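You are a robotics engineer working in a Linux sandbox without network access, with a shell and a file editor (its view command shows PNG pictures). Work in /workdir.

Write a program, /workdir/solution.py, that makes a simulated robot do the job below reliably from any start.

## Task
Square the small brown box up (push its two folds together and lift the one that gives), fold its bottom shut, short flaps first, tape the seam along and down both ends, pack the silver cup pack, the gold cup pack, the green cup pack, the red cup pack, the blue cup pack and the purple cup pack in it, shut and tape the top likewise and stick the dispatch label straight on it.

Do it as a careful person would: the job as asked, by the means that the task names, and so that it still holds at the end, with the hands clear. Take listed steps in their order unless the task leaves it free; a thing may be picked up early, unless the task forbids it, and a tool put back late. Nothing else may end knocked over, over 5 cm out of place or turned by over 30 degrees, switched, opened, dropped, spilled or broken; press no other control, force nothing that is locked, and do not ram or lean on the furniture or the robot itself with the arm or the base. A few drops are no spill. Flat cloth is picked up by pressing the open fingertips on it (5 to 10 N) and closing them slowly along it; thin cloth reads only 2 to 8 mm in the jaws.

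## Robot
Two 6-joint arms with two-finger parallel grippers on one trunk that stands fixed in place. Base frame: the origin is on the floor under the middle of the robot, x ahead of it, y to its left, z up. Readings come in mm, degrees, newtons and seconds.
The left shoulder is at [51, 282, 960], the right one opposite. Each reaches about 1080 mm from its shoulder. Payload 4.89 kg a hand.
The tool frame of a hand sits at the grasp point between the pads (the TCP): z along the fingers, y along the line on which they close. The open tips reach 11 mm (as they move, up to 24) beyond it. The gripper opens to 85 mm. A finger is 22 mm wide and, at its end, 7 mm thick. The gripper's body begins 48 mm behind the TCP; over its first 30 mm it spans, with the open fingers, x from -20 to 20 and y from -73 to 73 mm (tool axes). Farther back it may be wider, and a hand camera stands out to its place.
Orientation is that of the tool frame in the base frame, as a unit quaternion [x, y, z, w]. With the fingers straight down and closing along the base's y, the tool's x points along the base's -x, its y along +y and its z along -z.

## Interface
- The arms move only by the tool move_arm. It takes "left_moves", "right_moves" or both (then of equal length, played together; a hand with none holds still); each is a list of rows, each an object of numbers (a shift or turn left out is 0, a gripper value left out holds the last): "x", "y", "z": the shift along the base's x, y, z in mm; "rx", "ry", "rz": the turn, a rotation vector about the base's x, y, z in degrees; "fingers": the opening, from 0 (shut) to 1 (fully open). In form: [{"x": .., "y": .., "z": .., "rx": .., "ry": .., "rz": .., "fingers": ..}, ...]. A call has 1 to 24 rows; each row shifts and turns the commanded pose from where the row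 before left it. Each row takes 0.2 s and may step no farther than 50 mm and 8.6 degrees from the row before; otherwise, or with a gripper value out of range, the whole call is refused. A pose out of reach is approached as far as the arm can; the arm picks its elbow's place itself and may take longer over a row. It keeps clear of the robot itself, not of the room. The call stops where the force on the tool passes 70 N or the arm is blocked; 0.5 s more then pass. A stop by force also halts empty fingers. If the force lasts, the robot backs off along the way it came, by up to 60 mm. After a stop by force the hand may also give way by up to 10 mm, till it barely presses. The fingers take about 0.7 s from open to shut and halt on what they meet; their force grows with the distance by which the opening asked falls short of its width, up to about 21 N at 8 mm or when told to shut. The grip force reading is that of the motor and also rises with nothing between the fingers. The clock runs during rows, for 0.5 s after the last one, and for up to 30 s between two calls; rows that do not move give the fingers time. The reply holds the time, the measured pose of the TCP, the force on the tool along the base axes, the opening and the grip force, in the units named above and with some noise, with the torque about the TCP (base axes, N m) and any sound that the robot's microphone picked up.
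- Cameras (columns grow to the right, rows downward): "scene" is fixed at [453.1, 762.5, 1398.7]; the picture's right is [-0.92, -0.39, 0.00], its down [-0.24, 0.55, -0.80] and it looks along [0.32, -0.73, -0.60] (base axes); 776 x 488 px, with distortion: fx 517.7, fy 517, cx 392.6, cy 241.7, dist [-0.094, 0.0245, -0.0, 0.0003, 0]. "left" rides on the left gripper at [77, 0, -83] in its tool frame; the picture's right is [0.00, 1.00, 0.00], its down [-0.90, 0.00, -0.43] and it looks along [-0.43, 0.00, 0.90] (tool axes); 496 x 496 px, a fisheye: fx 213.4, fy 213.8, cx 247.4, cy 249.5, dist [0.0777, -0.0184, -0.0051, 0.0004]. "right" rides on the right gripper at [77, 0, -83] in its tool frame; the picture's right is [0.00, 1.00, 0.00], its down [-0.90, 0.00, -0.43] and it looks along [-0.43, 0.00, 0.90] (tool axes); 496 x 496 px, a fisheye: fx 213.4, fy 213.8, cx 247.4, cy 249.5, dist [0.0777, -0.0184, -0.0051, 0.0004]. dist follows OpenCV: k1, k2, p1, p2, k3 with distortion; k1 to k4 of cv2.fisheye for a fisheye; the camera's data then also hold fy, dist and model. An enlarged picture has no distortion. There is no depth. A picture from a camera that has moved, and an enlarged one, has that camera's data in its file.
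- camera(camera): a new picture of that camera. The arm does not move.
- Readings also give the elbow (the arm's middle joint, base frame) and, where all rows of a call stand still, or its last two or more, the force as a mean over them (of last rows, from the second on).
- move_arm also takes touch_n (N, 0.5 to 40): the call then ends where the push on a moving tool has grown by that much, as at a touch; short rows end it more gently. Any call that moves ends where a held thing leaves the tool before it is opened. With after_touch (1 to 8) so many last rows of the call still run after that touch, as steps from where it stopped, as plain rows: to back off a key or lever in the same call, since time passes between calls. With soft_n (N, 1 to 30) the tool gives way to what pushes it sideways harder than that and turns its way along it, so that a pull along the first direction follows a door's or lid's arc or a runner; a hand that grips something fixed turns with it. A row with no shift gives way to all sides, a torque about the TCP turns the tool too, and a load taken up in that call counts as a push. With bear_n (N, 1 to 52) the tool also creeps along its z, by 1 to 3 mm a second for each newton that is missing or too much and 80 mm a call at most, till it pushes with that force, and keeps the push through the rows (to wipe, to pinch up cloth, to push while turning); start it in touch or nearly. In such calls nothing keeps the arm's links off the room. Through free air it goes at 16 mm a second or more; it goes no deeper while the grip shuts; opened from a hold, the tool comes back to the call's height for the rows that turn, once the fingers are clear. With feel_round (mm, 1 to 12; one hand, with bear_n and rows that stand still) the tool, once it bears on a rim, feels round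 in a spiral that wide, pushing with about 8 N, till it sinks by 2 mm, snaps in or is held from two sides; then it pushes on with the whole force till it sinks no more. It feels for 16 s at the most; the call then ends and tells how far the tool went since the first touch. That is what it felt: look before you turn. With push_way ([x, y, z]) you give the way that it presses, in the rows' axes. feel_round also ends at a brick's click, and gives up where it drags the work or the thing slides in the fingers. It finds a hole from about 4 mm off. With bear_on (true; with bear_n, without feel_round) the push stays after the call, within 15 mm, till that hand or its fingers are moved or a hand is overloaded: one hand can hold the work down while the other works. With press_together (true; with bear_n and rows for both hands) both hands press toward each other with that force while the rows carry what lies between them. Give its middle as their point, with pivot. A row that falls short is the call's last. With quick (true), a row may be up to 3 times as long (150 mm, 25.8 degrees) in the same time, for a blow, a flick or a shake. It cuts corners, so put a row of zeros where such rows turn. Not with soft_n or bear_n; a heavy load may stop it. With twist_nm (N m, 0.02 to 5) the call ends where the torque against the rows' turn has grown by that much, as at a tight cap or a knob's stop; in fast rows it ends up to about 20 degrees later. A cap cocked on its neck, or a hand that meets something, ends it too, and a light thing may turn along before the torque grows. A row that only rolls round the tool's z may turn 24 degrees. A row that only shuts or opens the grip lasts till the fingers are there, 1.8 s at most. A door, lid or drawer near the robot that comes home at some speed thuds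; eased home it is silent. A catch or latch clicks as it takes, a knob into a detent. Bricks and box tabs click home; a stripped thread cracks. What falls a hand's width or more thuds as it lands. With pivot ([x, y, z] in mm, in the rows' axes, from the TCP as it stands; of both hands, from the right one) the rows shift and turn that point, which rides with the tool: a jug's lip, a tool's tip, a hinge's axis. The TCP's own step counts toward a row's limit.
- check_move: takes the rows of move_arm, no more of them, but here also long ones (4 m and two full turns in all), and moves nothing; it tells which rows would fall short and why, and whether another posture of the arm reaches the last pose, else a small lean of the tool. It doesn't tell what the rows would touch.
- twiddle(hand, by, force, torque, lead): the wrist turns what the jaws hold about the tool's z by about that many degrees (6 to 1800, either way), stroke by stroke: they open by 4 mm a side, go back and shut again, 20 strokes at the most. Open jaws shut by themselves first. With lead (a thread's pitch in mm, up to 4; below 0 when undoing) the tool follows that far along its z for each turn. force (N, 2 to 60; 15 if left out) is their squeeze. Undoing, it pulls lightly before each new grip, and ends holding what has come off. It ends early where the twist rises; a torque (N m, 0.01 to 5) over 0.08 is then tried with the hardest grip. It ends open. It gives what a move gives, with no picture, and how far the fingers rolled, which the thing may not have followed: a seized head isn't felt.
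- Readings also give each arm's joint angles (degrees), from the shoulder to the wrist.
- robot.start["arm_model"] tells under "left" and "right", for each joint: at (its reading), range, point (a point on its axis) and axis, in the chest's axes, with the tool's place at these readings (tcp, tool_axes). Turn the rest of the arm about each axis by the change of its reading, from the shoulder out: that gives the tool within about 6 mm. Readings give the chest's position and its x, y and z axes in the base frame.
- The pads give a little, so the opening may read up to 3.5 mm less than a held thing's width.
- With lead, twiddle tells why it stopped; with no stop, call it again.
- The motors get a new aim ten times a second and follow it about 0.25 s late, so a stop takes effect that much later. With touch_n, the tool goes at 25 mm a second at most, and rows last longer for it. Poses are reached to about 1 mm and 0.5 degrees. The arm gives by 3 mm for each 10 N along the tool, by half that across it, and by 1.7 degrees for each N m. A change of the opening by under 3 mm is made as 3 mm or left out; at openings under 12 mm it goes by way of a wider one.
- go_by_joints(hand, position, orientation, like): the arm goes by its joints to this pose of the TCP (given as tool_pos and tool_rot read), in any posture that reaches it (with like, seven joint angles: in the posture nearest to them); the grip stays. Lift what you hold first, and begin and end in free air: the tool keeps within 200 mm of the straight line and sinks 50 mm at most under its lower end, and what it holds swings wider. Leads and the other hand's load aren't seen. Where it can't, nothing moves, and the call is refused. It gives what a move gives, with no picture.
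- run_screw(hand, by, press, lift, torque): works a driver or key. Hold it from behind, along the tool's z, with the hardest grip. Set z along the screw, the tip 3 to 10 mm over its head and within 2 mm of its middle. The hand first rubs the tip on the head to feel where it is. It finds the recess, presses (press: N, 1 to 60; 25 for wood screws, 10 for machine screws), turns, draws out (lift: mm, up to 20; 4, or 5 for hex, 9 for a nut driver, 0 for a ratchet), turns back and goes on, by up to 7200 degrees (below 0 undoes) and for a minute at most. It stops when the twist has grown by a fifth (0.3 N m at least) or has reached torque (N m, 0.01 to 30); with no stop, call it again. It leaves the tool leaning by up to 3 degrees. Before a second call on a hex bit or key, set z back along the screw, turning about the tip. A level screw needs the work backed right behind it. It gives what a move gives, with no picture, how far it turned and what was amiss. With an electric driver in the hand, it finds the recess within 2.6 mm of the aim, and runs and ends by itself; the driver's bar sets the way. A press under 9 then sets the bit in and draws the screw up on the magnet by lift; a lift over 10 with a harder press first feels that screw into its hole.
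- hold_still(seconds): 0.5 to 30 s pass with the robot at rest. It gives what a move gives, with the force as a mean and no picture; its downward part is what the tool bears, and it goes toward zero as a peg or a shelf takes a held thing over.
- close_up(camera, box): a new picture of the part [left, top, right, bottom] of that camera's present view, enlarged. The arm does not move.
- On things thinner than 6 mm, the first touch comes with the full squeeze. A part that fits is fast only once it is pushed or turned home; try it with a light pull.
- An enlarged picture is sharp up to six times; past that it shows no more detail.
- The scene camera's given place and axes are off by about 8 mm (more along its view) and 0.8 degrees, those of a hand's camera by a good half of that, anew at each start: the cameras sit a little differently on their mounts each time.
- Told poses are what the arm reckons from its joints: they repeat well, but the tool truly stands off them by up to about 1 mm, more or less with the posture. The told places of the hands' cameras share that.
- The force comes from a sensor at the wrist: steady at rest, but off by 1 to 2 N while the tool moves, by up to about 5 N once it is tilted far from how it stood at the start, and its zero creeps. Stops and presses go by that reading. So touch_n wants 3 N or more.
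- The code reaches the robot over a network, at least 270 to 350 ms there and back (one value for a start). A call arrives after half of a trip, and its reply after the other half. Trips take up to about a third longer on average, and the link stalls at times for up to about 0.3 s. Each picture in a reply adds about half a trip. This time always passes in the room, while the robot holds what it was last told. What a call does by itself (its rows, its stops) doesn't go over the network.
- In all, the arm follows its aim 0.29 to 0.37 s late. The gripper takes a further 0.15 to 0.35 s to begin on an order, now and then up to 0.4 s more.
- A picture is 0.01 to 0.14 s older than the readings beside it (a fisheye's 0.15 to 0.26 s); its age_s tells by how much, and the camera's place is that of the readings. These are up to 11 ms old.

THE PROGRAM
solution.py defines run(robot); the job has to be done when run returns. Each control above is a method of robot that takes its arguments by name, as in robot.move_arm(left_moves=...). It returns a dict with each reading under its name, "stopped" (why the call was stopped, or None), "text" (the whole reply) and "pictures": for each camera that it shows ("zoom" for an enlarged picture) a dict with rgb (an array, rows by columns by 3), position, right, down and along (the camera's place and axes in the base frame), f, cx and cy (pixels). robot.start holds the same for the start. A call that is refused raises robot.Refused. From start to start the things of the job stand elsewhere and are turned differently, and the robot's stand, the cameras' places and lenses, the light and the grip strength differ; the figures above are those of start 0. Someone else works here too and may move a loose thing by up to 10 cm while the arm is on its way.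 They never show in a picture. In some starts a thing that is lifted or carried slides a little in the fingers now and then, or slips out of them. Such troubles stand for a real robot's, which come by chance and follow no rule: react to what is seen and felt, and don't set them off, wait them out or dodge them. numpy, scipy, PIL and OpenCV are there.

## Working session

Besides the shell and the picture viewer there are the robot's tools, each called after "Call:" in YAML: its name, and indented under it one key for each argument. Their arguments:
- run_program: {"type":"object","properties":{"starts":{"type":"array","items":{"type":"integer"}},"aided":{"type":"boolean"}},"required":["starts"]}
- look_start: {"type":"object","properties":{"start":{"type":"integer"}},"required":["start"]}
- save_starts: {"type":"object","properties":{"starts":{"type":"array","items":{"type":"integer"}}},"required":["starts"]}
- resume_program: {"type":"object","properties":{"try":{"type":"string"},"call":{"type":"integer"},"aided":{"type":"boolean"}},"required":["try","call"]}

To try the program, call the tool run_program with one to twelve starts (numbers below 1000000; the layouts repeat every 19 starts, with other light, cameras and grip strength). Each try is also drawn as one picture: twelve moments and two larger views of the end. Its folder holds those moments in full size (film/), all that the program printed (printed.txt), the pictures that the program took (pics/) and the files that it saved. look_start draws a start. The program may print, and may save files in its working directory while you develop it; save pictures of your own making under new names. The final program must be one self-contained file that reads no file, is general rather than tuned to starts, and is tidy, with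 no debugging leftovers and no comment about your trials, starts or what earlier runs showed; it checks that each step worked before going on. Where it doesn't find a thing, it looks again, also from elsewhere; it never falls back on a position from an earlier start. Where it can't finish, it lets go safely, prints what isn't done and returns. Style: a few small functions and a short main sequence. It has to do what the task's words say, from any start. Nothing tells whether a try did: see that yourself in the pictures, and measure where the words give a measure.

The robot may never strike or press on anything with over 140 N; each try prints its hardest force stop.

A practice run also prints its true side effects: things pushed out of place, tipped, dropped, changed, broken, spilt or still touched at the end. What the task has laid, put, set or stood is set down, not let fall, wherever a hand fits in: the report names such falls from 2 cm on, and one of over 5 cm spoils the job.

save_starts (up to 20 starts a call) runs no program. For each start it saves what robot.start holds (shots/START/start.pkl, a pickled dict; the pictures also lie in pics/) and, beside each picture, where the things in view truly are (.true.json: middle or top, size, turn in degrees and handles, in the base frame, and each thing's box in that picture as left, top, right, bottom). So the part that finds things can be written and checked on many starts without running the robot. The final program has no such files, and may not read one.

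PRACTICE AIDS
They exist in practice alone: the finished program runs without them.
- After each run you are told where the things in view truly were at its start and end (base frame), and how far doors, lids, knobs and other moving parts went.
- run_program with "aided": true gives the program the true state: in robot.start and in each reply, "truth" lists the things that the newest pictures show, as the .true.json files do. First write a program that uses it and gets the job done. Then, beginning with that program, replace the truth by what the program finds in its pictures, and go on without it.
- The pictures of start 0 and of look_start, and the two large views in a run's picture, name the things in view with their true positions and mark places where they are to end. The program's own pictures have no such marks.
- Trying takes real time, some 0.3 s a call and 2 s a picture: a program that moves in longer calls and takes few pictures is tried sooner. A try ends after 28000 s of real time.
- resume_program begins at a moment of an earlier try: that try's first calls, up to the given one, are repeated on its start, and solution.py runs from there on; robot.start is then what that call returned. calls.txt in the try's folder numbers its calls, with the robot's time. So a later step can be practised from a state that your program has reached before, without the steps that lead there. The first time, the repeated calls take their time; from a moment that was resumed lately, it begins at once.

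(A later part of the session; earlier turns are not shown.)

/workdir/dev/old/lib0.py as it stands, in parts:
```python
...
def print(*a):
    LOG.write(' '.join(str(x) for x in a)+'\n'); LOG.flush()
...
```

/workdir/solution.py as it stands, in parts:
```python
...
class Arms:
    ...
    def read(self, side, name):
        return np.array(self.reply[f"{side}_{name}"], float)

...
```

```bash
cd /workdir/dev; sed -n 1,400p d_steps.py
```

```text
# ---------------------------------------------------------------- squaring the box

UPSIDE_DOWN, UPRIGHT = TABLE + FLAP + WALL + 1, TABLE + WALL + 2


def slide_route(flat, things):
    """The way for the flat box to where both hands reach its folds, clear of the other things."""
    def room(place):
        return min(25, place.gap(222, 143, things))

    def crowding(route):
        return sum((25 - room(a.toward(b, s))) ** 2 for a, b in zip(route, route[1:]) for s in np.linspace(0, 1, 8))

    goal = max((Place(715, y, TABLE, 90) for y in range(130, 291, 5)),
               key=lambda g: min(room(g), Place(*g.at(23), 90).gap(273, 35, things)) - abs(g.origin[1] - 200) / 50)
    return min(([flat, Place(*flat.at(aside), flat.yaw), goal] for aside in (0, 15, 30, -15)), key=crowding)


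def on_flat_box(flat, height):
    poses = {}
    for side, u, camera in (("left", 120, 0), ("right", -120, 180)):
        point = flat.at(u, 0, height)
        poses[side] = tip_on(point, UP, reaching(side, point, flat.yaw + camera), 0.5)
    return poses


def slide_flat_box(arms, bench):
    """Presses on the flat box with both hands and slides it till it lies well for squaring."""
    for _ in range(5):
        flat = find_flat_box(arms)
        truth(arms, "box")  # dev
        route = slide_route(flat, bench.things())
        if flat.near(route[-1], 10, 3):
            return flat
        arms.both(on_flat_box(flat, 170), on_flat_box(flat, 70))
        still = locate(arms.views(*HANDS), [FLAT_BOX], "brown", flat, (30, 30), 5, 0.35)
        if still and still.near(flat, 8, 2):
            log("   route", *[vec(*p.origin[:2], p.yaw) for p in route], round(route[-1].gap(222, 143, bench.things())))  # dev
            arms.both(on_flat_box(flat, 20))
            arms.both(on_flat_box(flat, 0), step=6)
            note(arms, "pressed")  # dev
            arms.both(*[on_flat_box(place, 0) for place in route[1:]], step=8, swing=2)
            arms.both(on_flat_box(route[-1], 60), step=20)
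        arms.home(*HANDS)
    raise Trouble("the flat box does not slide")


def squaring_poses(flat, angle):
    """The left hand backs the left fold, the right one lifts the right fold till the short walls stand at the angle."""
    squeeze = np.interp(angle, [8, 32], [1, 0])
    drift = -110 * np.interp(angle, [30, 120], [0, 1])
    lean = np.interp(angle, [45, 118], [0, 44])
    height = 2 + 22 * sin(lean)
    overhang = max(0, height - CARD) * np.tan(np.radians(max(0, angle - 90)))
    left = flat.at(220 - 9 * squeeze + CARD * sin(angle) + overhang + drift, 0, height)
    right = flat.at(-218 + 8 * squeeze + 180 * (1 - cos(angle)) - CARD * sin(angle) + 8 * min(0, cos(angle)) + drift,
                    0, max(2, 180 * sin(angle) - 4.3))
    return {"left": tip_at(left, flat.hand(0, 0, lean), 0.5, -11),
            "right": tip_at(right, flat.hand(180, 180, np.interp(angle, [70, 118], [0, 15])), 0.5, -11)}


def lift_fold(arms, flat):
    """Pushes the folds together and lifts the right one, well past square, so that the box stays open."""
    def beside(distance, height=2):
        return {h: tip_at(flat.at(s * distance, 0, height), flat.hand(90 - 90 * s), 0.5) for h, s in zip(HANDS, (1, -1))}

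    arms.both(beside(237, 170), beside(237, 30))
    arms.both(beside(237), step=12)
    arms.both(beside(221.5), step=2)
    arms.rest()
    note(arms, "squeezed")  # dev
    arms.both(*[squaring_poses(flat, a) for a in (4, 6, 8, 12, 16, 20, 24, 28, 32)], step=4, swing=4)
    arms.both(*[squaring_poses(flat, a) for a in (*range(36, 91, 6), 97, 104, 111, 118)], step=8, swing=4)
    arms.rest(4)
    note(arms, "over")  # dev
    arms.move(step=12, right=[tip_at(flat.at(-325.5 + 180 * (1 - cos(a)) - CARD * sin(a), 0, 180 * sin(a) - 4.3),
                                     flat.hand(180), 0.5, -11) for a in range(105, 44, -10)])
    arms.move(left=[shifted(arms.aim["left"], 20 * flat.u + 100 * UP)],
              right=[shifted(arms.aim["right"], -15 * flat.u + 70 * UP)])
    return Place(*flat.at(-17.5), flat.yaw)


def square_up(arms, bench):
    for _ in range(3):
        bench.box, bench.wall_angle = find_box(arms, lying_shape, lift_fold(arms, slide_flat_box(arms, bench)), 55)
        if bench.box and bench.wall_angle > 30:
            return
    raise Trouble("the box does not open")


def flap_grips(rim, R, wall_angle=90, out=0, opening=0.0):
    """Both hands on the short bottom flaps of a box that lies along y, and is then turned by R about its rim's middle."""
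    across = vec(0, -cos(wall_angle), sin(wall_angle))
    grips = {}
    for side, sign, dip in (("left", 1, 28), ("right", -1, 12)):
        tool = axes(X * cos(dip) - across * sin(dip), -across)
        point = vec(-78, sign * (HALF_LONG + CARD / 2), 0) + 15 * across - out * tool[:, 2]
        grips[side] = rim + R @ point, R @ tool, opening
    return grips


def tip_up(arms, lying, wall_angle, goal):
    """Takes the lying box by its short bottom flaps, works its corners square and stands it bottom up at the goal."""
    def on_table(angle, lift=0, **how):
        rim = vec(-47, -HALF_WIDE * cos(angle), CARD + HALF_WIDE * sin(angle) + lift)
        return flap_grips(lying.origin + R0 @ rim, R0, angle, **how)

    def tipped(pitch, angle=90, lift=10):
        rim = start + (goal.origin - start) * pitch / 90
        rim[2] = TABLE + 93.6 * cos(pitch) + 188 * sin(pitch) + lift
        yaw = np.interp(pitch, [0, 30, 90], [lying.yaw, 90, goal.yaw])
        return flap_grips(rim, turn(UP, yaw - 90) @ turn(Y, pitch), angle)

    R0 = turn(UP, lying.yaw - 90)
    start = lying.origin - 47 * R0[:, 0]
    before = on_table(wall_angle, out=70, opening=0.6)
    arms.both({h: (vec(*before[h][0][:2], 980), hand(180), 0.6) for h in HANDS}, before)
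    arms.both(on_table(wall_angle, opening=0.6), step=15)
    arms.grip(0, *HANDS)
    note(arms, "flaps gripped")  # dev
    arms.both(*[on_table(a, 2) for a in np.linspace(wall_angle, 90, 4)[1:]], step=10)
    arms.both(*[tipped(p) for p in (0, 10, 20, 30)], step=20, swing=5)
    arms.both(*[tipped(30, a) for a in (105, 120, 135, 142)], step=10)
    arms.rest(3)
    note(arms, "worked")  # dev
    arms.both(*[tipped(30, a) for a in (135, 120, 105, 90)], step=10)
    arms.both(*[tipped(p) for p in range(40, 91, 10)], step=20, swing=5)
    arms.both(tipped(90, lift=0.5), step=3)
    note(arms, "stood")  # dev
    arms.grip(0.5, *HANDS)
    arms.both({h: (arms.aim[h][0] + 55 * UP, goal.hand(90), 0.5) for h in HANDS})


def set_by_flaps(arms, box, goal, way):
    """Takes the open box by two upright flaps (the left hand's at the azimuth way), sets it at the goal and finds it."""
    def grips(share, lift, opening):
        at = box.toward(goal, share)
        out = heading(at.yaw + way) * ((HALF_LONG if way == 0 else HALF_WIDE) + CARD / 2)
        return {h: (at.at(z=75 + lift) + s * out, at.hand(way + 90), opening) for h, s in zip(HANDS, (1, -1))}

    arms.both(grips(0, 55, 0.6))
    arms.both(grips(0, 0, 0.6), step=15)
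    arms.grip(0, *HANDS)
    note(arms, "regripped")  # dev
    arms.both(*[grips(s, 4, 0) for s in np.linspace(0, 1, 7)], step=12, swing=5)
    arms.both(grips(1, 0, 0), step=3)
    arms.grip(0.5, *HANDS)
    arms.both(grips(1, 50, 0.5))
    return find_standing_box(arms, goal, FLAP, "the box does not stand open where it was set")


def stand_up(arms, bench):
    bench.look_at_cups(arms)
    goal = bench.room_for_box(705, 160, UPSIDE_DOWN, 70, 30)
    tip_up(arms, bench.box, bench.wall_angle, goal)
    box = find_standing_box(arms, goal, FLAP, "the box does not stand")
    bench.box = set_by_flaps(arms, box, bench.room_for_box(705, 150, UPSIDE_DOWN, 36, 18), 0)


# ---------------------------------------------------------------- folding the flaps

def on_flap(box, way, angle, R, opening, along=0, off=-2, lever=None):
    """Fingertips on the flap of the wall at azimuth way, folded by the angle. The lever shortens as it folds."""
    out = heading(box.yaw + way)
    normal = out * cos(angle) + UP * sin(angle)
    hinge = box.at(0, along, -4) + out * HALF_LONG if way in (0, 180) else box.at(along) + out * HALF_WIDE
    lever = lever or np.interp(angle, [0, 60, 90, 160], [78, 56, 52, 45])
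    return tip_on(hinge + lever * (UP * cos(angle) - out * sin(angle)) + normal * (CARD + off), normal, R, opening)


def short_flaps(box, angle, off=-2):
    return {"left": on_flap(box, 0, angle, box.hand(0, 180, np.interp(angle, [0, 60], [10, 3])), 0.4, off=off),
            "right": on_flap(box, 180, angle, box.hand(180, 180, np.interp(angle, [100, 150], [20, 5])), 0.4, off=off)}


def long_flaps(box, angle, off=-2):
    return {"left": on_flap(box, 90, angle, box.hand(90, 90, 30), 0.4, -25, off),
            "right": on_flap(box, -90, angle, box.hand(-90, -145, 18), 0.3, -20, off)}


def crease_short_flaps(arms, box, seconds, sides=HANDS):
    """Folds them on, far into the box, so that they spring back to level."""
    arms.both(*[short_flaps(box, a) for a in (120, 135, 150, 160)], step=8, sides=sides)
    arms.rest(seconds)
    note(arms, "creased")  # dev
    arms.both(*[short_flaps(box, a) for a in (145, 130, 110, 90, 70)], step=15, sides=sides)
    arms.rise(95, *sides)


def fold_long_flaps(arms, box, *sides):
    """Tells whether they went down; a short flap that has sprung up stops them."""
    outside = long_flaps(box, 0, 20)
    arms.both({h: raised(outside[h], 50) for h in sides}, outside, sides=sides)
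    if arms.both(*[long_flaps(box, a) for a in (0, 15, 30)], step=5, touch=15, sides=sides):
        arms.both(outside, step=10, sides=sides)
        arms.rise(60, *sides)
        return False
    arms.both(*[long_flaps(box, a) for a in (45, 60, 75, 90)], long_flaps(box, 90, -10), step=7, sides=sides)
    arms.rest(2)
    note(arms, "long flaps down")  # dev
    return True


def hold_seam(arms, box):
    """Changes to one finger of the right hand on each long flap, and finds the box shut."""
    def over(height, way=-135):
        return tip_at(box.at(38, 0, CARD + height), box.hand(way, way, 35), 1.0, 11)

    arms.both({h: raised(pose, 90) for h, pose in long_flaps(box, 90).items()}, step=15)
    arms.home("left")
    arms.move(right=[over(100), over(62)])
    arms.move(right=[over(28), over(6, -119)], step=8, swing=4)
    arms.move(right=[over(-10, -119)], step=3)
    note(arms, "seam held")  # dev
    return find_standing_box(arms, box, CARD, "the flaps do not lie shut", ["left"])


def fold_bottom(arms, bench):
    for seconds in (5, 12):
        box = bench.box
        outside = short_flaps(box, 0, 15)
        arms.both({h: raised(outside[h], 55) for h in HANDS}, outside)
        arms.both(*[short_flaps(box, a) for a in range(0, 106, 15)], step=8)
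        crease_short_flaps(arms, box, seconds)
        if fold_long_flaps(arms, box, *HANDS):
            bench.box = hold_seam(arms, box)
            return
        bench.box = find_standing_box(arms, box, FLAP, "the box has given way")
    raise Trouble("the short flaps do not stay down")


def fold_top(arms, bench):
    """The goods keep the near short flap from being creased, so the right hand holds it till a long flap covers it."""
    def flaps(angle, off=-2):
        R = box.hand(180, 180, np.interp(angle, [0, 100], [20, 50]))
        near = on_flap(box, 180, angle, R, 0.0, np.interp(angle, [0, 90], [0, -40]), off,
                       np.interp(angle, [0, 60, 100], [78, 52, 34]))
        return {**short_flaps(box, angle, off), "right": near}

    box = set_by_flaps(arms, bench.box, Place(705, 150, UPRIGHT, 36), 90)
    outside = flaps(0, 15)
    arms.both({h: raised(outside[h], 55) for h in HANDS}, outside)
    arms.both(*[flaps(a) for a in range(0, 106, 15)], step=8)
    arms.move(right=[flaps(105, -8)["right"]], step=3)
    crease_short_flaps(arms, box, 5, ["left"])
    require(fold_long_flaps(arms, box, "left"), "a short flap is in the way of the long ones")
    arms.move(right=[withdrawn(arms.aim["right"], 40), withdrawn(arms.aim["right"], 130)], step=20)
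    require(fold_long_flaps(arms, box, "right"), "a short flap is in the way of the long ones")
    bench.box = hold_seam(arms, box)


# ---------------------------------------------------------------- taping

LEG = 40
ROLLER, ROLL_RIM = vec(237, -34, 0), vec(143, 78, -24)
GRASP = (vec(50, 0, 3), axes(vec(cos(60), 0, -sin(60)), -X))


def gun_hand(origin, G, held=GRASP, opening=0.0):
    """The hand's pose for the gun with its handle's middle at origin and with axes G."""
    return origin + G @ held[0], G @ held[1], opening


def roller_at(box, held, u, z, slope, n=0):
    """The hand's pose for the gun upright over the seam, its handle rising by slope from the way it goes."""
    G = axes(box.n, -(box.u * cos(slope) + UP * sin(slope)))
    return gun_hand(box.at(u, n, z) - G @ ROLLER, G, held)


def gun_tipped(gun, held, angle, lift=0):
    """The hand's pose for the gun tipped up on the rim of its roll. Lifted level, it would swing down in the jaws."""
    G = turn(UP, np.interp(angle, [0, 72], [gun.yaw, 15])) @ turn(heading(-15), -angle)
    return gun_hand(gun.at(*ROLL_RIM[:2], max(0, 5 - 0.7 * angle) - 29 + lift) - G @ ROLL_RIM, G, held)


def slipped(slide, swing, aside=0, twist=0):
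    return GRASP[0] + vec(slide, aside, 0), turn(Y, swing) @ turn(UP, twist) @ GRASP[1]


def handle_seat(arms):
    """How the left hand sits on the handle as its camera sees it (see slipped); NaN where it is far from the grasp."""
    def model(view, seat):
        held = slipped(*seat)
        return [view.local(position + (HANDLE - held[0]) @ held[1] @ R.T)]

    views, (position, R, _) = arms.views("left"), arms.pose("left")
    seat, share = fit(views, model, (0, 0, 0, 0), (5, 5, 2, 2), "red", (60, 40, 30, 20, 12, 6, 3, 3))
    log("   seat", seat, round(share, 2), "grip", arms.reply["left_grip_force"], "true", true_seat(arms))  # dev
    return seat if share > 0.3 else seat * np.nan


def grasp_gun(arms):
    """Finds the gun, sees from close by that it still lies there, and grips its handle."""
    for _ in range(4):
        gun = find_gun(arms)
        grasp = gun_hand(gun.origin, gun.R, opening=1.0)
        arms.move(left=[raised(grasp, 110), raised(grasp, 70)])
        close = locate(arms.views("left"), [HANDLE, HUB], "red", gun, (30, 30), 10)
        truth(arms, "gun")  # dev
        if close and close.near(gun, 10, 4):
            grasp = gun_hand(close.origin, close.R, opening=1.0)
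            arms.move(left=[raised(grasp, 25), grasp], step=12)
            arms.grip(0, "left")
            if abs(arms.width("left") - 22) < 4:
                return close
            arms.grip(1, "left")
        arms.rise(120, "left")
    raise Trouble("the tape gun is not to be gripped")


def feel(arms, free, guess, force, give):
    """Tells how far beyond the guess the left hand has to go to push with the force; give is in mm per newton."""
    way = unit(guess[0] - free[0])
    arms.move(left=[free], step=6, swing=4)
    arms.rest()
    zero = arms.force("left")
    for farther in range(-3, 19, 3):
        arms.move(left=[shifted(guess, farther * way)], step=4)
        arms.rest()
        push = (zero - arms.force("left")) @ way
        log("   feel", round(farther, 1), round(push, 1))  # dev
        if push > 4:
            farther += give * (force - push)
            arms.move(left=[shifted(guess, farther * way)], step=4)
            return farther
    raise Trouble("the box is not where it was seen")


def roll_tape(arms, box, held):
    """Rolls the tape up the near end, along the seam and down the far end, and cuts it."""
    def at(*stop):
        return roller_at(box, held, *stop)

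    def roll(*stops, step=6):
        arms.move(left=[at(*s) for s in stops], step=step, swing=4 if step < 20 else 5)
        note(arms, "roll %s" % (np.round(stops[-1], 1),), ["left"])  # dev

    arms.heard = []
    for force in (7.5, 10):
        near = feel(arms, at(-158, -LEG, 110), at(-137, -LEG, 110), force, 1.4)
        roll((near - 137, -4, 110), (near - 143, 10, 110), (near - 140, 18, 110), step=4)
        if "rip" in arms.heard:
            break
        roll((-160, 18, 110))
    require("rip" in arms.heard, "the tape does not stick")
    top = 9 - feel(arms, at(-122, 21, 108), at(-122, 9, 108), 7.5, 0.7)
    roll((-100, top, 105))
    beside = tip_at(box.at(-10, -58, CARD), box.hand(-125, -125, 35), 0.0, 11)
    arms.move(right=[raised(arms.aim["right"], 35), raised(beside, 25)], step=12)
    arms.move(right=[raised(beside, -9)], step=4)
    roll((0, top, 80), (120, top, 42), step=12)
    roll((131, top, 38), (142, top, 36), (150, 2, 35), step=4)
    far = 135 - feel(arms, at(151, -14, 35), at(135, -14, 35), 7.5, 1.3)
    low = -LEG + (142 - far)  # the wall swings the roller down by as much as it pushes it out
    roll((far, low, 35))
    handle_seat(arms)  # dev
    arms.heard = []
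    for harder in (0, 2, 4):
        roll((far - harder, low, 35), (far + 1 - harder, low, 50), step=3)
        if arms.heard[-1:] == ["snap"]:
            break
    require(arms.heard[-1:] == ["snap"], "the tape is not cut")


def bring_gun(arms, box, gun):
    """Takes the gripped gun to the near end of the box. Tells how it is held there, or None if it has shifted much."""
    seat = handle_seat(arms)
    arms.move(left=[gun_tipped(gun, GRASP, angle) for angle in (7, 20, 38, 55, 72)], step=10, swing=4)
    note(arms, "tipped", ["left"])  # dev
    over = [roller_at(box, GRASP, *stop) for stop in ((-20, 70, 90, 230), (-100, 85, 100, 90), (-175, 80, 110))]
    for way in [gun_tipped(gun, GRASP, 72, 70), *over], [roller_at(box, GRASP, -175, -LEG, 110)]:
        arms.move(left=way, step=25, swing=5)
        slide, swing = (handle_seat(arms) - seat)[:2]
        if not (abs(slide) < 12 and abs(swing) < 6):
            return None
    return slipped(slide, swing)


def put_gun_back(arms, box, place, held):
    """From anywhere on its way over the box. The table sets the gun level again if it has swung in the jaws."""
    now = arms.aim["left"]
    end = np.sign((now[0] - box.origin) @ box.u)
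    arms.move(left=[shifted(now, 35 * end * box.u + 5 * UP)], step=12)
    arms.move(left=[roller_at(box, held, 180 * end, 75, 90 - 20 * end)], step=15, swing=5)
    arms.move(left=[roller_at(box, held, 125 * end, 85, 92 - 8 * end, 100), roller_at(box, held, 0, 65, 90, 245),
                    gun_tipped(place, held, 72, 70), gun_tipped(place, held, 72, 45)], step=25, swing=5)
    arms.move(left=[gun_tipped(place, held, angle) for angle in (72, 55, 38, 20, 7, 0)], step=5, swing=4)
    handle_seat(arms)  # dev
    arms.grip(1, "left")
    arms.move(left=[withdrawn(arms.aim["left"], 110)])


def tape_seam(arms, bench):
    """The right hand holds the flaps down meanwhile. A gun that shifts much in the jaws is laid down and taken anew."""
    place = None
    for _ in range(8):
        gun, held = grasp_gun(arms), None
        place = place or gun
```

```bash
cd /workdir/dev; sed -n 400,750p d_steps.py; cat e_main.py b_aid.py build.py old/inject.py stocks.py tv.py
```

```text
        place = place or gun
        try:
            held = bring_gun(arms, bench.box, gun)
            if held:
                roll_tape(arms, bench.box, held)
        finally:
            put_gun_back(arms, bench.box, place, held or GRASP)
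        if held:
            bench.box = find_standing_box(arms, bench.box, CARD, "the tape does not hold the flaps")
            return
    raise Trouble("the tape gun slips in the jaws")


# ---------------------------------------------------------------- turning the box over

def quarter_turn(arms, box, goal, heights, offset):
    """Clamps the long walls between the hands and rolls the box away by a quarter turn.

    heights tell how far it reaches below the middle of its walls, before and after; the hands are offset from there."""
    def clamp(share, gap=-5, lift=0):
        roll, at = 90 * share, box.toward(goal, share)
        middle = vec(*at.origin[:2], TABLE + heights[0] * cos(roll) + heights[1] * sin(roll) + lift)
        R = at.R @ turn(Y, roll)
        poses = {}
        for side, out in zip(HANDS, (at.n, -at.n)):
            tool = axes(R @ vec(cos(28), 0, -sin(28)) * cos(28) - out * sin(28), out)
            poses[side] = tip_on(middle + R @ offset + out * (HALF_WIDE + CARD + gap), out, tool, 0.5)
        return poses

    start = clamp(0, 25)
    arms.both({h: (vec(*start[h][0][:2], 1000), clamp(0.5)[h][1], 0.5) for h in HANDS}, start)
    arms.both(clamp(0), step=5)
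    note(arms, "clamped")  # dev
    arms.both(clamp(0, lift=10), step=5)
    arms.both(*[clamp(s, lift=10) for s in np.linspace(0, 1, 10)[1:]], step=20, swing=5)
    note(arms, "rolled")  # dev
    arms.both(clamp(1, lift=-1), step=3)
    arms.both(clamp(1, 25, -1), step=8)


def turn_over(arms, bench):
    """From standing on its top flaps to standing on its taped bottom."""
    bench.look_at_cups(arms)
    goal = bench.room_for_box(710, 130, UPRIGHT, 0, 32)
    on_end = Place(*bench.box.toward(goal, 0.5).origin, 0)
    quarter_turn(arms, bench.box, on_end, (WALL / 2 + FLAP + 1, HALF_LONG + CARD), vec(-10, 0, 20))
    truth(arms, "box", "scene")  # dev
    quarter_turn(arms, on_end, goal, (HALF_LONG + CARD, WALL / 2 + CARD), vec(-35, 0, 5))
    arms.both({h: (arms.aim[h][0] + 170 * UP, goal.hand(way, way, 28), 0.5) for h, way in zip(HANDS, (90, -90))})
    bench.box = find_standing_box(arms, goal, FLAP, "the box does not stand on its bottom")


# ---------------------------------------------------------------- packing

# Places (u, n, azimuth of the camera) that leave the far third of the box free for its short flap.
SLOTS = ((-16, 0, 360), (12, 51, 270), (12, -51, 90), (-83, 0, 360), (-55, 51, 270), (-55, -51, 90))
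CUP_GRIP, BOX_FLOOR = CUP_HIGH - 14, TABLE + 6
OVER_FLAPS = UPRIGHT + FLAP + CUP_HIGH + 5
BESIDE_BOX = (vec(710, -70, OVER_FLAPS), hand(215, 215, 10), 0.9)
RIM_WAY = 260


def cup_grasp(foot, camera, lean, opening=0.9):
    return foot + CUP_GRIP * UP, hand(camera, camera, lean), opening


def over_flaps(pose):
    return within_reach("right", at_height(pose, OVER_FLAPS))


def hand_room(bench, pose, lift=80):
    """The least room round the right hand, up to 15 mm; less also where it cannot be lifted from there."""
    position, R, opening = pose
    fingers = block([-11, 0, 11], vec(-1, 1) * (42.5 * opening + 8), [finger_reach(opening), -10])
    knuckles = block([-20, 20], np.linspace(-1, 1, 5) * (62 + 11 * opening), [-48, -78])
    wrist = [44 * heading(a) - back * UP for a in range(0, 360, 45) for back in (90, 130, 170)]
    points = position + np.vstack([fingers, knuckles, wrist, block([60, 106], [-25, 25], [-76, -120])]) @ R.T
    return min(bench.room(points, bench.in_box(position)).min(), 15 - 3 * overreach("right", raised(pose, lift)))


def free_way(bench, foot, liked):
    """The azimuth and lean of the hand that leave it most room at the pack, near the liked azimuth."""
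    return max(((camera, lean) for camera in range(95, 326, 10) for lean in (10, 20)),
               key=lambda way: hand_room(bench, cup_grasp(foot, *way)) - abs(way[0] - liked) / 50 - way[1] / 5)


def grasp_cup(arms, colour, foot, way):
    """Goes down to the pack in stages, seeing that it is still there, and grips it. Tells whether it was."""
    for height in (110, 50):
        arms.move(right=[within_reach("right", raised(cup_grasp(foot, *way), height))])
        expected, foot = foot, locate_cups(arms.views("right"), [colour], foot, (40, 40)).get(colour)
        truth(arms, colour)  # dev
        if foot is None or np.linalg.norm(foot - expected) > 10:
            return False
    arms.move(right=[cup_grasp((foot + expected) / 2, *way)], step=12)
    arms.grip((CUP_WIDE - 4) / 85, "right")
    arms.rest()
    note(arms, "cup, way %s" % (way,), ["right"])  # dev
    return True


def cup_sag(arms):
    """How far the pack has slid down in the fingers; None where they are empty."""
    view, foot = arms.views("right")[0], arms.pose("right")[0] - CUP_GRIP * UP
    score, sag = max((rim_shown(view, foot - sag * UP, 3), sag) for sag in range(0, 33, 4))
    log("   sag", sag, round(score, 2), "true", true_sag(arms))  # dev
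    return sag if score > 0.55 else None


def low_way(bench, grasp, way, camera):
    """As low as the other things allow to a spot beside the box, where the hand turns to the camera's azimuth."""
    def poses(u, aside, height):
        start, end = grasp[0] + (height - CUP_GRIP) * UP, bench.box.at(u, -aside, TABLE - UPRIGHT + height)
        return ([within_reach("right", cup_grasp(foot, *way, grasp[2])) for foot in np.linspace(start, end, 9)]
                + [cup_grasp(end, azimuth, way[1], grasp[2]) for azimuth in np.linspace(way[0], camera, 4)[1:]])

    def merit(spot):
        feet = np.array([pose[0] - CUP_GRIP * UP for pose in poses(*spot)])
        room = min(10, bench.room(feet).min() - CUP_WIDE / 2, *[hand_room(bench, pose, 0) for pose in poses(*spot)])
        return room - spot[2] / 15 - np.linalg.norm(np.subtract(spot[:2], (30, 150))) / 30

    best = max(product(range(-30, 91, 30), (155, 185, 215, 245), (20, 95)), key=merit)
    log("   low way", best, round(merit(best), 1))  # dev
    return [poses(*best)[i] for i in (0, 8, 9, 10, 11)]


def stow_cup(arms, route, place):
    """Carries the gripped pack along the route and into the box, and sets it down. Tells whether it stands there."""
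    def carry(poses, step):
        return not arms.move(right=[opened(p, route[0][2]) for p in poses], step=step, lost=lambda: cup_sag(arms) is None)

    sag = cup_sag(arms) if carry(route[:1], 12) and carry(route[1:], 20) else None
    if sag is None:
        return False
    high = [raised(route[-1], 100), over_flaps(route[-1]), over_flaps(place), raised(place, 100), raised(place, 30)]
    if not carry([within_reach("right", raised(pose, sag)) for pose in high], 45):
        return False
    arms.move(right=[opened(raised(place, -3), route[0][2])], step=3, touch=4)
    note(arms, "set", ["right"])  # dev
    arms.grip(place[2], "right")
    arms.rest()
    arms.move(right=[raised(place, 50)], step=25)
    stands = rim_shown(arms.views("right")[0], place[0] - CUP_GRIP * UP, 8)
    log("   stands", round(stands, 2), true_sag(arms))  # dev
    return stands > 0.55


def pack_cup(arms, bench, colour):
    """Packs it into the first free slot that the hand reaches. Tells whether that worked."""
    def choice(u, n, camera):
        spot, way = bench.box.at(u, n, BOX_FLOOR - UPRIGHT), free_way(bench, foot, camera)
        place = cup_grasp(spot, bench.box.yaw + camera, way[1], (CUP_WIDE + 7) / 85)
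        taken = any(np.linalg.norm(spot - other) < 30 for other in bench.packed.values())
        return (taken, overreach("right", at_height(place, OVER_FLAPS)) > 15), spot, way, place, camera

    foot = bench.cups.pop(colour)
    _, spot, way, place, camera = min((choice(*slot) for slot in SLOTS), key=lambda c: c[0])
    packed = grasp_cup(arms, colour, foot, way) and stow_cup(arms, low_way(bench, arms.aim["right"], way, camera), place)
    arms.move(right=[within_reach("right", raised(arms.aim["right"], 40)), over_flaps(arms.aim["right"]), BESIDE_BOX])
    if packed:
        bench.packed[colour] = spot
    return packed


def look_down_on(arms, point):
    arms.move(right=[within_reach("right", (vec(point[0], point[1] - 77, OVER_FLAPS - 20), hand(95), 0.9))])
    return arms.views("right")


def take_stock(arms, bench):
    """Sees which packs stand in their slots and on the table, and where the others have got to."""
    inside = look_down_on(arms, bench.box.origin)
    bench.packed = {colour: foot for colour, foot in bench.packed.items() if rim_shown(inside[0], foot, 10) > 0.5}
    beside = list(look_from(arms, "right", CUP_LOOKS))
    bench.cups = locate_cups(beside, [colour for colour in CUP_TINTS if colour not in bench.packed])
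    bench.strays = []
    arms.move(right=[BESIDE_BOX])
    for _ in range(len(CUP_TINTS) - len(bench.packed) - len(bench.cups)):
        found = [locate_stray(inside, bench.box.at(z=BOX_FLOOR - UPRIGHT), (110, 70), partial(bench.room, in_box=True)),
                 locate_stray(beside, vec(750, -130, TABLE), (170, 190), bench.room)]
        log("   strays", *["%s %d %s %.2f" % (s.origin, s.yaw, s.lies, s.score) for s in found])  # dev
        bench.strays.append(max(found, key=lambda stray: stray.score))
    log("   stock", list(bench.packed), list(bench.cups)); truth(arms, "cup pack")  # dev


def stray_grasp(middle, camera, lean, roll, width):
    return middle + 4 * UP, hand(camera, camera, lean) @ turn(X, roll), min(1, (width + 14) / 85)


def stray_way(bench, stray):
    """The values for stray_grasp that leave the hand most room. A pack that lies may be taken by its ends too."""
    def merit(way):
        return hand_room(bench, stray_grasp(stray.origin, *way)) - (abs(way[1]) + abs(way[2]) + way[3]) / 10

    ways = []
    for angle, lean in product(range(0, 360, 90 if stray.lies else 15), range(-20, 21, 10)):
        camera = (stray.yaw + angle - 75) % 360 + 75
        if stray.lies and angle % 180 == 0:
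            ways += [(camera, lean, roll, CUP_WIDE) for roll in (-10, 0, 10)]
        else:
            ways.append((camera, lean, 0, CUP_HIGH if stray.lies else CUP_WIDE))
    return max((way for way in ways if way[0] <= 350), key=merit)


def grip_stray(arms, grasp, width):
    arms.move(right=[grasp], step=5, touch=8)
    arms.grip((width - 5) / 85, "right")
    arms.rest()
    note(arms, "stray gripped, force %s" % arms.reply["right_grip_force"], ["right"])  # dev


def set_down(arms, pose):
    arms.move(right=[opened(raised(pose, 15), arms.aim["right"][2])], step=20)
    arms.move(right=[opened(raised(pose, -8), arms.aim["right"][2])], step=3, touch=4)
    arms.grip(pose[2], "right")
    arms.rest()
    arms.move(right=[withdrawn(arms.aim["right"], 70)], step=20)


def clear_stray(arms, bench, stray):
    """Puts it on a free part of the table; one that lies, with its rim toward RIM_WAY. Gives it there, or None."""
    def merit(goal):
        room = hand_room(bench, stray_grasp(goal.origin, camera, *way[1:])) + min(50, bench.room(goal.origin))
        return room - np.linalg.norm(goal.origin[:2] - (720, -170)) / 10

    room = partial(bench.room, in_box=bench.in_box(stray.origin))
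    stray = locate_stray(look_down_on(arms, stray.origin), vec(*stray.origin[:2], stray.floor), (25, 25), room)
    log("   stray", stray.origin, stray.yaw, stray.lies, round(stray.score, 2)); truth(arms, "cup pack")  # dev
    if stray.score < 0.6:
        return None
    way = stray_way(bench, stray)
    grasp = stray_grasp(stray.origin, *way)
    log("   way", way, round(hand_room(bench, grasp), 1))  # dev
    require(hand_room(bench, grasp) > -6, "the hand has no room at a fallen cup pack")
    camera = (way[0] - stray.yaw + RIM_WAY - 75) % 360 + 75 if stray.lies else 180
    goal = max((Stray(x, y, TABLE, RIM_WAY, stray.lies, 1) for x, y in product(range(660, 841, 20), range(-260, -79, 20))), key=merit)
    there = stray_grasp(goal.origin, camera, *way[1:])
    halfway = at_height(stray_grasp(goal.origin, (way[0] + camera) / 2, *way[1:]), OVER_FLAPS - 40)
    arms.move(right=[BESIDE_BOX, over_flaps(grasp), within_reach("right", raised(grasp, 110)), raised(grasp, 50)])
    grip_stray(arms, grasp, way[3])
    up = [within_reach("right", raised(grasp, 90)), over_flaps(grasp), halfway, raised(there, 100)]
    arms.move(right=[opened(pose, arms.aim["right"][2]) for pose in up], step=25)
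    set_down(arms, there)
    return goal


def tip_stray(arms, stray):
    """Turns the pack by a quarter, so that one with its rim toward RIM_WAY comes to stand."""
    def leaning(middle, lean, opening=0.9):
        return middle, hand(RIM_WAY - 180, RIM_WAY, lean), opening

    grasp, after = leaning(stray.origin, 55), Stray(*stray.origin[:2], TABLE, 0, not stray.lies, 1)
    arms.move(right=[at_height(arms.aim["right"], TABLE + 160), (stray.origin + 130 * UP, hand(200), 0.9),
                     leaning(stray.origin + 130 * UP, 0), raised(grasp, 80), raised(grasp, 45)])
    grip_stray(arms, grasp, CUP_WIDE)
    arms.move(right=[leaning(stray.origin + 30 * UP, lean, arms.aim["right"][2]) for lean in (55, -35)], step=12)
    set_down(arms, leaning(after.origin, -35))


def pack(arms, bench):
    """Packs that have fallen are taken out of the box at once, and stood up when the others are out of the way."""
    arms.move(left=[GUN_LOOKS[0]], right=[BESIDE_BOX])
    for _ in range(24):
        if len(bench.packed) == len(CUP_TINTS):
            break
        bench.strays.sort(key=lambda stray: (bench.in_box(stray.origin), stray.score))
        if bench.strays and (bench.in_box(bench.strays[-1].origin) or not bench.cups):
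            stray = clear_stray(arms, bench, bench.strays.pop())
            if stray and not bench.cups:
                tip_stray(arms, stray)
            arms.move(right=[over_flaps(arms.aim["right"]), BESIDE_BOX])
        elif bench.cups and pack_cup(arms, bench, min(bench.cups, key=list(CUP_TINTS).index)):
            continue
        take_stock(arms, bench)
    missing = [colour for colour in CUP_TINTS if colour not in bench.packed]
    require(not missing, f"cup packs are not in the box ({', '.join(missing)})")
    bench.box = find_standing_box(arms, bench.box, FLAP, "the packed box does not stand open")


# ---------------------------------------------------------------- labelling

def pinch(place, skew, u, z, pitch, opening=0.0):
    """The fingers one above the other, their tips at (u, z), pointing along u but for the skew, and down by the pitch."""
    R = turn(place.n, pitch) @ axes(heading(place.yaw + skew), heading(place.yaw + skew - 90))
    return tip_at(place.at(u - 8 * sin(skew), 0, z), R, opening)


def take_label(arms):
    """By the end that stands out from the feeder, aslant where the arm does not reach it straight. Gives the skew."""
    label = find_label(arms)
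    truth(arms, "label")  # dev
    skew = next((s for s in (0, 10, 20) if np.linalg.norm(to_shoulder("right", pinch(label, s, -40, 4, 28))) < 805), 30)
    at = partial(pinch, label, skew)
    arms.move(right=[at(-120, 130, 35, 0.35), at(-80, 20, 28, 0.35)])
    arms.move(right=[at(-40, 2, 28, 0.35)], step=8)
    arms.grip(0, "right")
    note(arms, "label pinched %d" % skew, ["right"])  # dev
    arms.move(right=[at(-40, 12, 28), at(-45, 30, 28)], step=4)
    arms.move(right=[at(-100, 90, 28), at(-150, 160, 25)], step=15)
    return skew


def lay_label(arms, spot, at):
    """Lowers the drooping label till its far end sticks, and presses it on from end to end.

    Its glue clings to the right hand's finger too, so the left hand holds it down while that lets go."""
    def dab(u, z):
        return tip_at(spot.at(u, 0, z), spot.hand(0), 0.6)

    def press(*us):
        for u in us:
            arms.move(left=[at_height(arms.aim["left"], dab(u, 13)[0][2])], step=12)
            arms.move(left=[dab(u, 13), dab(u, -7)], step=6)
            arms.rest()
            note(arms, "dab")  # dev

    arms.move(right=[at(-25, 70, 20)], step=8)
    arms.move(right=[at(-27, 55, 20), at(-35, 39, 26), at(-39, 25, 32), at(-40, 18, 36)], step=3)
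    arms.move(left=[shifted(dab(40, 115), 90 * spot.n), dab(40, 65), dab(40, 25)])
    press(42, 18)
    arms.move(right=[at(-36, 24, 36)], step=3)
    arms.grip(0.18, "right")
    for u in (-42, -50, -60): arms.move(right=[at(u, 24 + (-36 - u) * 0.23, 36, 0.18)], step=3); note(arms, "pull")  # dev
    arms.move(right=[at(-75, 33, 36, 0.18)], step=3)
    note(arms, "pull")  # dev
    arms.move(right=[at(-150, 65, 30, 0.18)], step=20)
    press(-6, -28, -48)
    arms.home("right")
    arms.rise(120, "left")


def label_box(arms, bench):
    spot = Place(*bench.box.at(0, 40), bench.box.yaw)
    overlook = facing(spot.at(20, 130, 190), spot.origin, spot.yaw + 110)
    for _ in range(3):
        at = partial(pinch, spot, take_label(arms))
        arms.move(right=[at(-25, 105, 20)], left=[overlook], step=25, swing=5)
        view = arms.views("left")[0]
        hanging = view.pixels(view.local(level_grid(spot.at(5, 20, 83), (10, 10), 2)))
        log("   hanging", np.median(view.sample(view.channel("brown"), hanging))); truth(arms, "label")  # dev
        if np.median(view.sample(view.channel("brown"), hanging)) < -0.1:
            lay_label(arms, spot, at)
            break
    arms.move(left=[overlook])
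    stuck = locate(arms.views("left"), [LABEL], "white", Place(*spot.at(z=5), spot.yaw), (40, 40), 20)
    truth(arms, "label")  # dev
    box = find_standing_box(arms, bench.box, CARD, "the box is not shut")
    require(stuck and stuck.near(Place(*box.at(0, 40), box.yaw), 25, 5), "the label is not straight on the box")


# ---------------------------------------------------------------- the job

STEPS = (("square the box up", square_up), ("stand it bottom up", stand_up), ("fold the bottom shut", fold_bottom),
         ("tape the bottom", tape_seam), ("turn the box over", turn_over), ("pack the cup packs", pack),
         ("fold the top shut", fold_top), ("tape the top", tape_seam), ("stick the label on", label_box))


def let_go(arms):
    """Lowers what the hands hold till it rests, opens them and takes them away from the work."""
    arms.aim = {h: opened(arms.pose(h), arms.aim[h][2]) for h in HANDS}
    for side in (h for h in HANDS if arms.holds[h]):
        with suppress(Trouble, arms.robot.Refused):
            arms.move(step=5, touch=5, **{side: [at_height(arms.aim[side], TABLE + 30)]})
        arms.grip(0.8, side)
    with suppress(Trouble, arms.robot.Refused):
        arms.home(*HANDS)


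def run(robot):
    arms, todo = Arms(robot), list(STEPS)
    arms.robot = Tap(robot)  # dev
    try:
        bench = resumed(arms, todo) or Bench(arms)  # dev: bench = Bench(arms)
        while todo:
            begin(arms, bench, todo)  # dev
            todo[0][1](arms, bench)
            todo.pop(0)
    except (Trouble, robot.Refused) as trouble:
        log("TROUBLE", trouble); truth(arms, "box", "scene")  # dev
        let_go(arms)
        print(f"Stopped, because {trouble}. Not done: {', '.join(name for name, _ in todo)}.")


import json, pickle, base64
from PIL import Image
LOG = open('log.txt', 'w')
np.set_printoptions(precision=1, suppress=True, linewidth=200)
RESUME = None
STOP_AT = None
def log(*a):
    LOG.write(' '.join(str(x) for x in a) + '\n'); LOG.flush()
def note(arms, tag, hs=HANDS):
    L = arms.reply
    log(tag, '#%d t=%.0f' % (arms.robot.n, L['time_s']), *[('| %s e%s F%s w%.1f' % (h[0], arms.pose(h)[0] - arms.aim[h][0], L[h + '_contact_force'], L[h + '_gripper_width'])).replace(', ', ',') for h in hs])
def truth(arms, key, cam=None):
    if cam: arms.robot.camera(camera=cam)
    T = arms.robot.T
    if not T: return
    if key == 'box':
        t = T.get('small brown box inside', {}); u = T.get('small brown box', {})
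        log('     T#%d' % arms.robot.n, ' '.join('%s=%.0f' % (''.join(w[0] for w in n.split()[3:]), t['now']) for n, t in sorted(T.items()) if 'now' in t), '| in', t.get('top'), t.get('yaw'), '| front', u.get('centre'), u.get('yaw'), u.get('tilt'))
    else:
        for n, t in T.items():
            if key in n and (key != 'red' or 'cup' in n): log('     T#%d' % arms.robot.n, n, *[t[k] for k in ('centre', 'yaw', 'tilt', 'handles') if k in t])
def snap(arms, name, *cams, keys=()):
    for c in cams or ('scene',): arms.robot.camera(camera=c)
    log('   snap', name, '#%d' % arms.robot.n)
    for k in keys or (name,): truth(arms, k)
def true_seat(arms):
    t = arms.robot.T.get('red tape gun')
    if not t or 'handles' not in t: return None
    p, R, _ = arms.pose('left'); G = R @ GRASP[1].T; o = p - G @ GRASP[0]
    h, c = (np.array(t['handles'][0]) - o) @ G, (np.array(t['centre']) - o) @ G
    return 'h%s c%s swing %.1f' % (h, c - (93.5, 17.5, 0), np.degrees(np.arctan2(c[2] - h[2], c[0] - h[0])))
def true_sag(arms):
    p = arms.pose('right')[0]; c = [(np.array(t['centre']) + (0, 0, 20) - p, t['tilt']) for n, t in arms.robot.T.items() if 'cup pack' in n]
    return '%s t%s' % min(c, key=lambda a: np.linalg.norm(a[0])) if c else None
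class Tap:
    """logs stops and sounds of every call"""
    def __init__(s, r): s.r = r; s.start = r.start; s.Refused = r.Refused; s.n = 0; s.T = {}; s.last = ''
    def __getattr__(s, n):
        def f(**k):
            r = getattr(s.r, n)(**k); s.n += 1
            if n in ('camera', 'close_up'):
                if s.last != 'camera': s.T = {}
                s.T.update({t['name']: t for t in r.get('truth', []) or []})
            s.last = n
            extra = [l[:150] for l in r.get('text', '').split('\n') if l and not l.startswith(('time_s', 'left', 'right', 'chest', 'stop'))] if n not in ('camera', 'close_up') else []
            if r.get('stopped'): extra.append(r['stopped'][:90])
            if extra: log('   ! #%d' % s.n, n, r.get('time_s'), *extra)
            return r
        return f
def begin(arms, bench, todo):
    P = lambda p: p and (*p.origin.tolist(), float(p.yaw))
    state = dict(mount=arms.mount, cast=arms.cast, aim=arms.aim, step=len(STEPS) - len(todo), n=arms.robot.n, cups=bench.cups, wall_angle=bench.wall_angle,
                 **{k: P(getattr(bench, k)) for k in ('gun', 'label', 'box')})
    pickle.dump(state, open('state%d.pkl' % state['step'], 'wb'))
    log('== STEP', state['step'], todo[0][0], '#%d' % arms.robot.n, 't=%.0f' % arms.reply['time_s'])
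    if state['step'] == STOP_AT: raise SystemExit
def resumed(arms, todo):
    if not RESUME: return None
    s = pickle.loads(base64.b64decode(RESUME)); bench = Bench.__new__(Bench)
    arms.mount, arms.cast, arms.aim, arms.robot.n = s['mount'], s['cast'], s['aim'], s['n']
    bench.cups, bench.wall_angle, bench.packed, bench.strays = s['cups'], s['wall_angle'], {}, []
    for k in ('gun', 'label', 'box'): setattr(bench, k, s[k] and Place(*s[k]))
    del todo[:s['step']]
    return bench
"""build.py [final] [resume=RUN:STEP] [stop=STEP]"""
import sys,re,base64,pickle,glob,os
os.chdir('/workdir/dev'); A=dict((a.split('=')+[''])[:2] for a in sys.argv[1:])
F=['a_base.py','b_aid.py','b_eyes.py','c_find.py','d_steps.py','e_main.py']
if 'final' in A:
    F.remove('b_aid.py'); out=[]
    for l in ''.join(open(f).read() for f in F).split('\n'):
        if '# dev: ' in l: out.append(re.match(' *',l)[0]+l.split('# dev: ')[1])
        elif not l.endswith('# dev'): out.append(l)
    s='\n'.join(out)
else:
    s=''.join(open(f).read() for f in F)
    if 'resume' in A:
        r,k=A['resume'].split(':'); d=glob.glob(f'/workdir/runs/{r}*')[0]; b=open(f'{d}/state{k}.pkl','rb').read()
        s=s.replace('RESUME = None','RESUME = %r'%base64.b64encode(b).decode()); print('resume',os.path.basename(d),'call',pickle.loads(b)['n'])
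    if 'stop' in A: s=s.replace('STOP_AT = None','STOP_AT = '+A['stop']).replace("raise SystemExit","raise Trouble('stop')")
open(A.get('out','/workdir/solution.py'),'w').write(s); compile(s,'s','exec'); print(len(s.split('\n')),'lines')

import random
_move = Arms.move; LEFT = [3]
def move(self, step=40, swing=8, touch=None, lost=None, **ways):
    if lost and LEFT[0]:
        if LEFT[0] == 3 and not hasattr(self, 'seeded'): self.seeded = 1; random.seed(int(self.reply['time_s'] * 10))
        if random.random() < {12: .04, 20: .14, 45: .3}[step]:
            LEFT[0] -= 1; rows = [s['right'] for s in self._steps(ways, step, swing)]; k = random.randrange(len(rows))
            log('INJECT', step, 'row', k, 'of', len(rows), rows[k][0])
            _move(self, step + 1, swing + .3, right=[r if i < k - 1 else opened(r, .72) for i, r in enumerate(rows[:k + 2])])
            self.rest(); return True
    return _move(self, step, swing, touch, lost, **ways)
Arms.move = move
"""CASES: every take_stock of run 053/051: (run, inside call, beside calls, packed, cups, truth)"""
from tv import *
import glob,re,pickle,os
def load(pattern):
    out=[]
    for d in sorted(glob.glob(f'/workdir/runs/{pattern}')):
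        run=os.path.basename(d); L=open(d+'/log.txt').read().split('\n'); P=sorted(pics(run)); last=None
        st=pickle.load(open(d+'/state5.pkl','rb'))
        for i,l in enumerate(L):
            if l.startswith('   stock'):
                packed,cups=[eval(x) for x in re.findall(r'\[.*?\]',l)]; T={}
                for m in L[i+1:i+8]:
                    k=re.match(r'\s+T#(\d+) (\w+) cup pack (\[.*?\]) (\S+) (\S+)',m)
                    if not k: break
                    n=int(k[1]); T[k[2]]=(vec(*eval(k[3])),float(k[4]),float(k[5]))
                j=P.index(n); sig=(str(packed),str(cups),str({c:tuple((t[0]/15).round()) for c,t in T.items()}))
                if sig!=last: out.append(dict(run=run,inside=P[j-3],beside=P[j-2:j+1],packed=packed,cups=cups,T=T,st=st))
                last=sig
    return out
def rect(v,mid,half,step=1.):
    g=level_grid(mid,half,step); return v.sample(np.asarray(v.picture['rgb']),v.pixels(v.local(g)))
def gain(im): im=np.nan_to_num(im); return np.clip(im*(170/np.percentile(im[im>0],85)),0,255).astype(np.uint8)
import sys,json,time,numpy as np,cv2
from PIL import Image
import vis
exec(open('/workdir/dev/a_base.py').read()); exec(open('/workdir/dev/b_eyes.py').read())
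np.set_printoptions(precision=1,suppress=True,linewidth=200)
S=(38,40,42,46,48,50,51,53)
def V(path,mount=None,cast=None):
    side='left' if path.endswith('_l') else 'right'
    return View(vis.load(path),side,np.zeros(6) if mount is None else mount[side],np.zeros(2) if cast is None else cast[side])
def truth(s): return json.load(open(f'/workdir/runs/036_start{s}/truth.json'))
def flat_true(T):
    b=T['small brown box']; yaw=b['yaw']+180; return np.r_[(np.array(b['centre'])-90*heading(yaw))[:2],yaw]
def draw(v,solids,colour=None,reach=3,scale=2):
    im=cv2.resize(np.asarray(v.picture['rgb']),None,fx=scale,fy=scale,interpolation=cv2.INTER_CUBIC)
    for s in solids:
        B,o=v.outline(s)
        for p in v.pixels(B@s): cv2.circle(im,tuple(((p+.5)*scale-.5).round().astype(int).tolist()),1,(0,255,0),-1)
        if colour:
            for p in v.border(s,colour,reach)[1]: cv2.circle(im,tuple(((p+.5)*scale-.5).round().astype(int).tolist()),1,(255,0,255),-1)
    return im
def show(ims,cols,width):
    ims=[cv2.resize(i,(width,int(width*i.shape[0]/i.shape[1])),interpolation=cv2.INTER_AREA) for i in ims]
    while len(ims)%cols: ims.append(ims[0]*0)
    Image.fromarray(np.vstack([np.hstack(ims[i:i+cols]) for i in range(0,len(ims),cols)])).save('/tmp/m.png')
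from pic import pics
def log(*a): print(*a)
def PV(run,call,cal=True):
    import pickle,glob
    f=pics(run)[call]; side='left' if 'left' in f else 'right'; st=sorted(glob.glob(f.split('/pics')[0]+'/state*.pkl'))
    s=pickle.load(open(st[0],'rb')) if cal and st else None
    return View(vis.load(f[:-4]),side,s['mount'][side] if s else np.zeros(6),s['cast'][side] if s else np.zeros(2))
def tool_of(v):
    p=v.picture; C=np.array([p[k] for k in('right','down','along')]); T=np.array([[0,1,0],unit(vec(-.9,0,-.43)),unit(vec(-.43,0,.9))]); R=C.T@T
    return p['position']-R@vec(77,0,-83),R
```

```bash
cd /workdir/dev; python3 build.py final; grep -n "log(\|note(\|truth(\|# dev" ../solution.py; awk 'length>125' ../solution.py | wc -l; python3 - <<'E'
import ast,re
s=open('/workdir/solution.py').read()
t=ast.parse(s)
names=[n.name for n in ast.walk(t) if isinstance(n,(ast.FunctionDef,ast.ClassDef))]
for n in set(names):
    if len(re.findall(r'\b'+n+r'\b',s))<2: print('unused',n)
for n in t.body:
    if isinstance(n,ast.Assign):
        for x in ast.walk(n.targets[0]):
            if isinstance(x,ast.Name) and len(re.findall(r'\b'+x.id+r'\b',s))<2: print('unused',x.id)
E
```

```text
1358 lines
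281:        logs = np.log(cv2.GaussianBlur(np.asarray(picture["rgb"], np.float32), (0, 0), 0.7) + 8)
5
unused wrap
unused run
```

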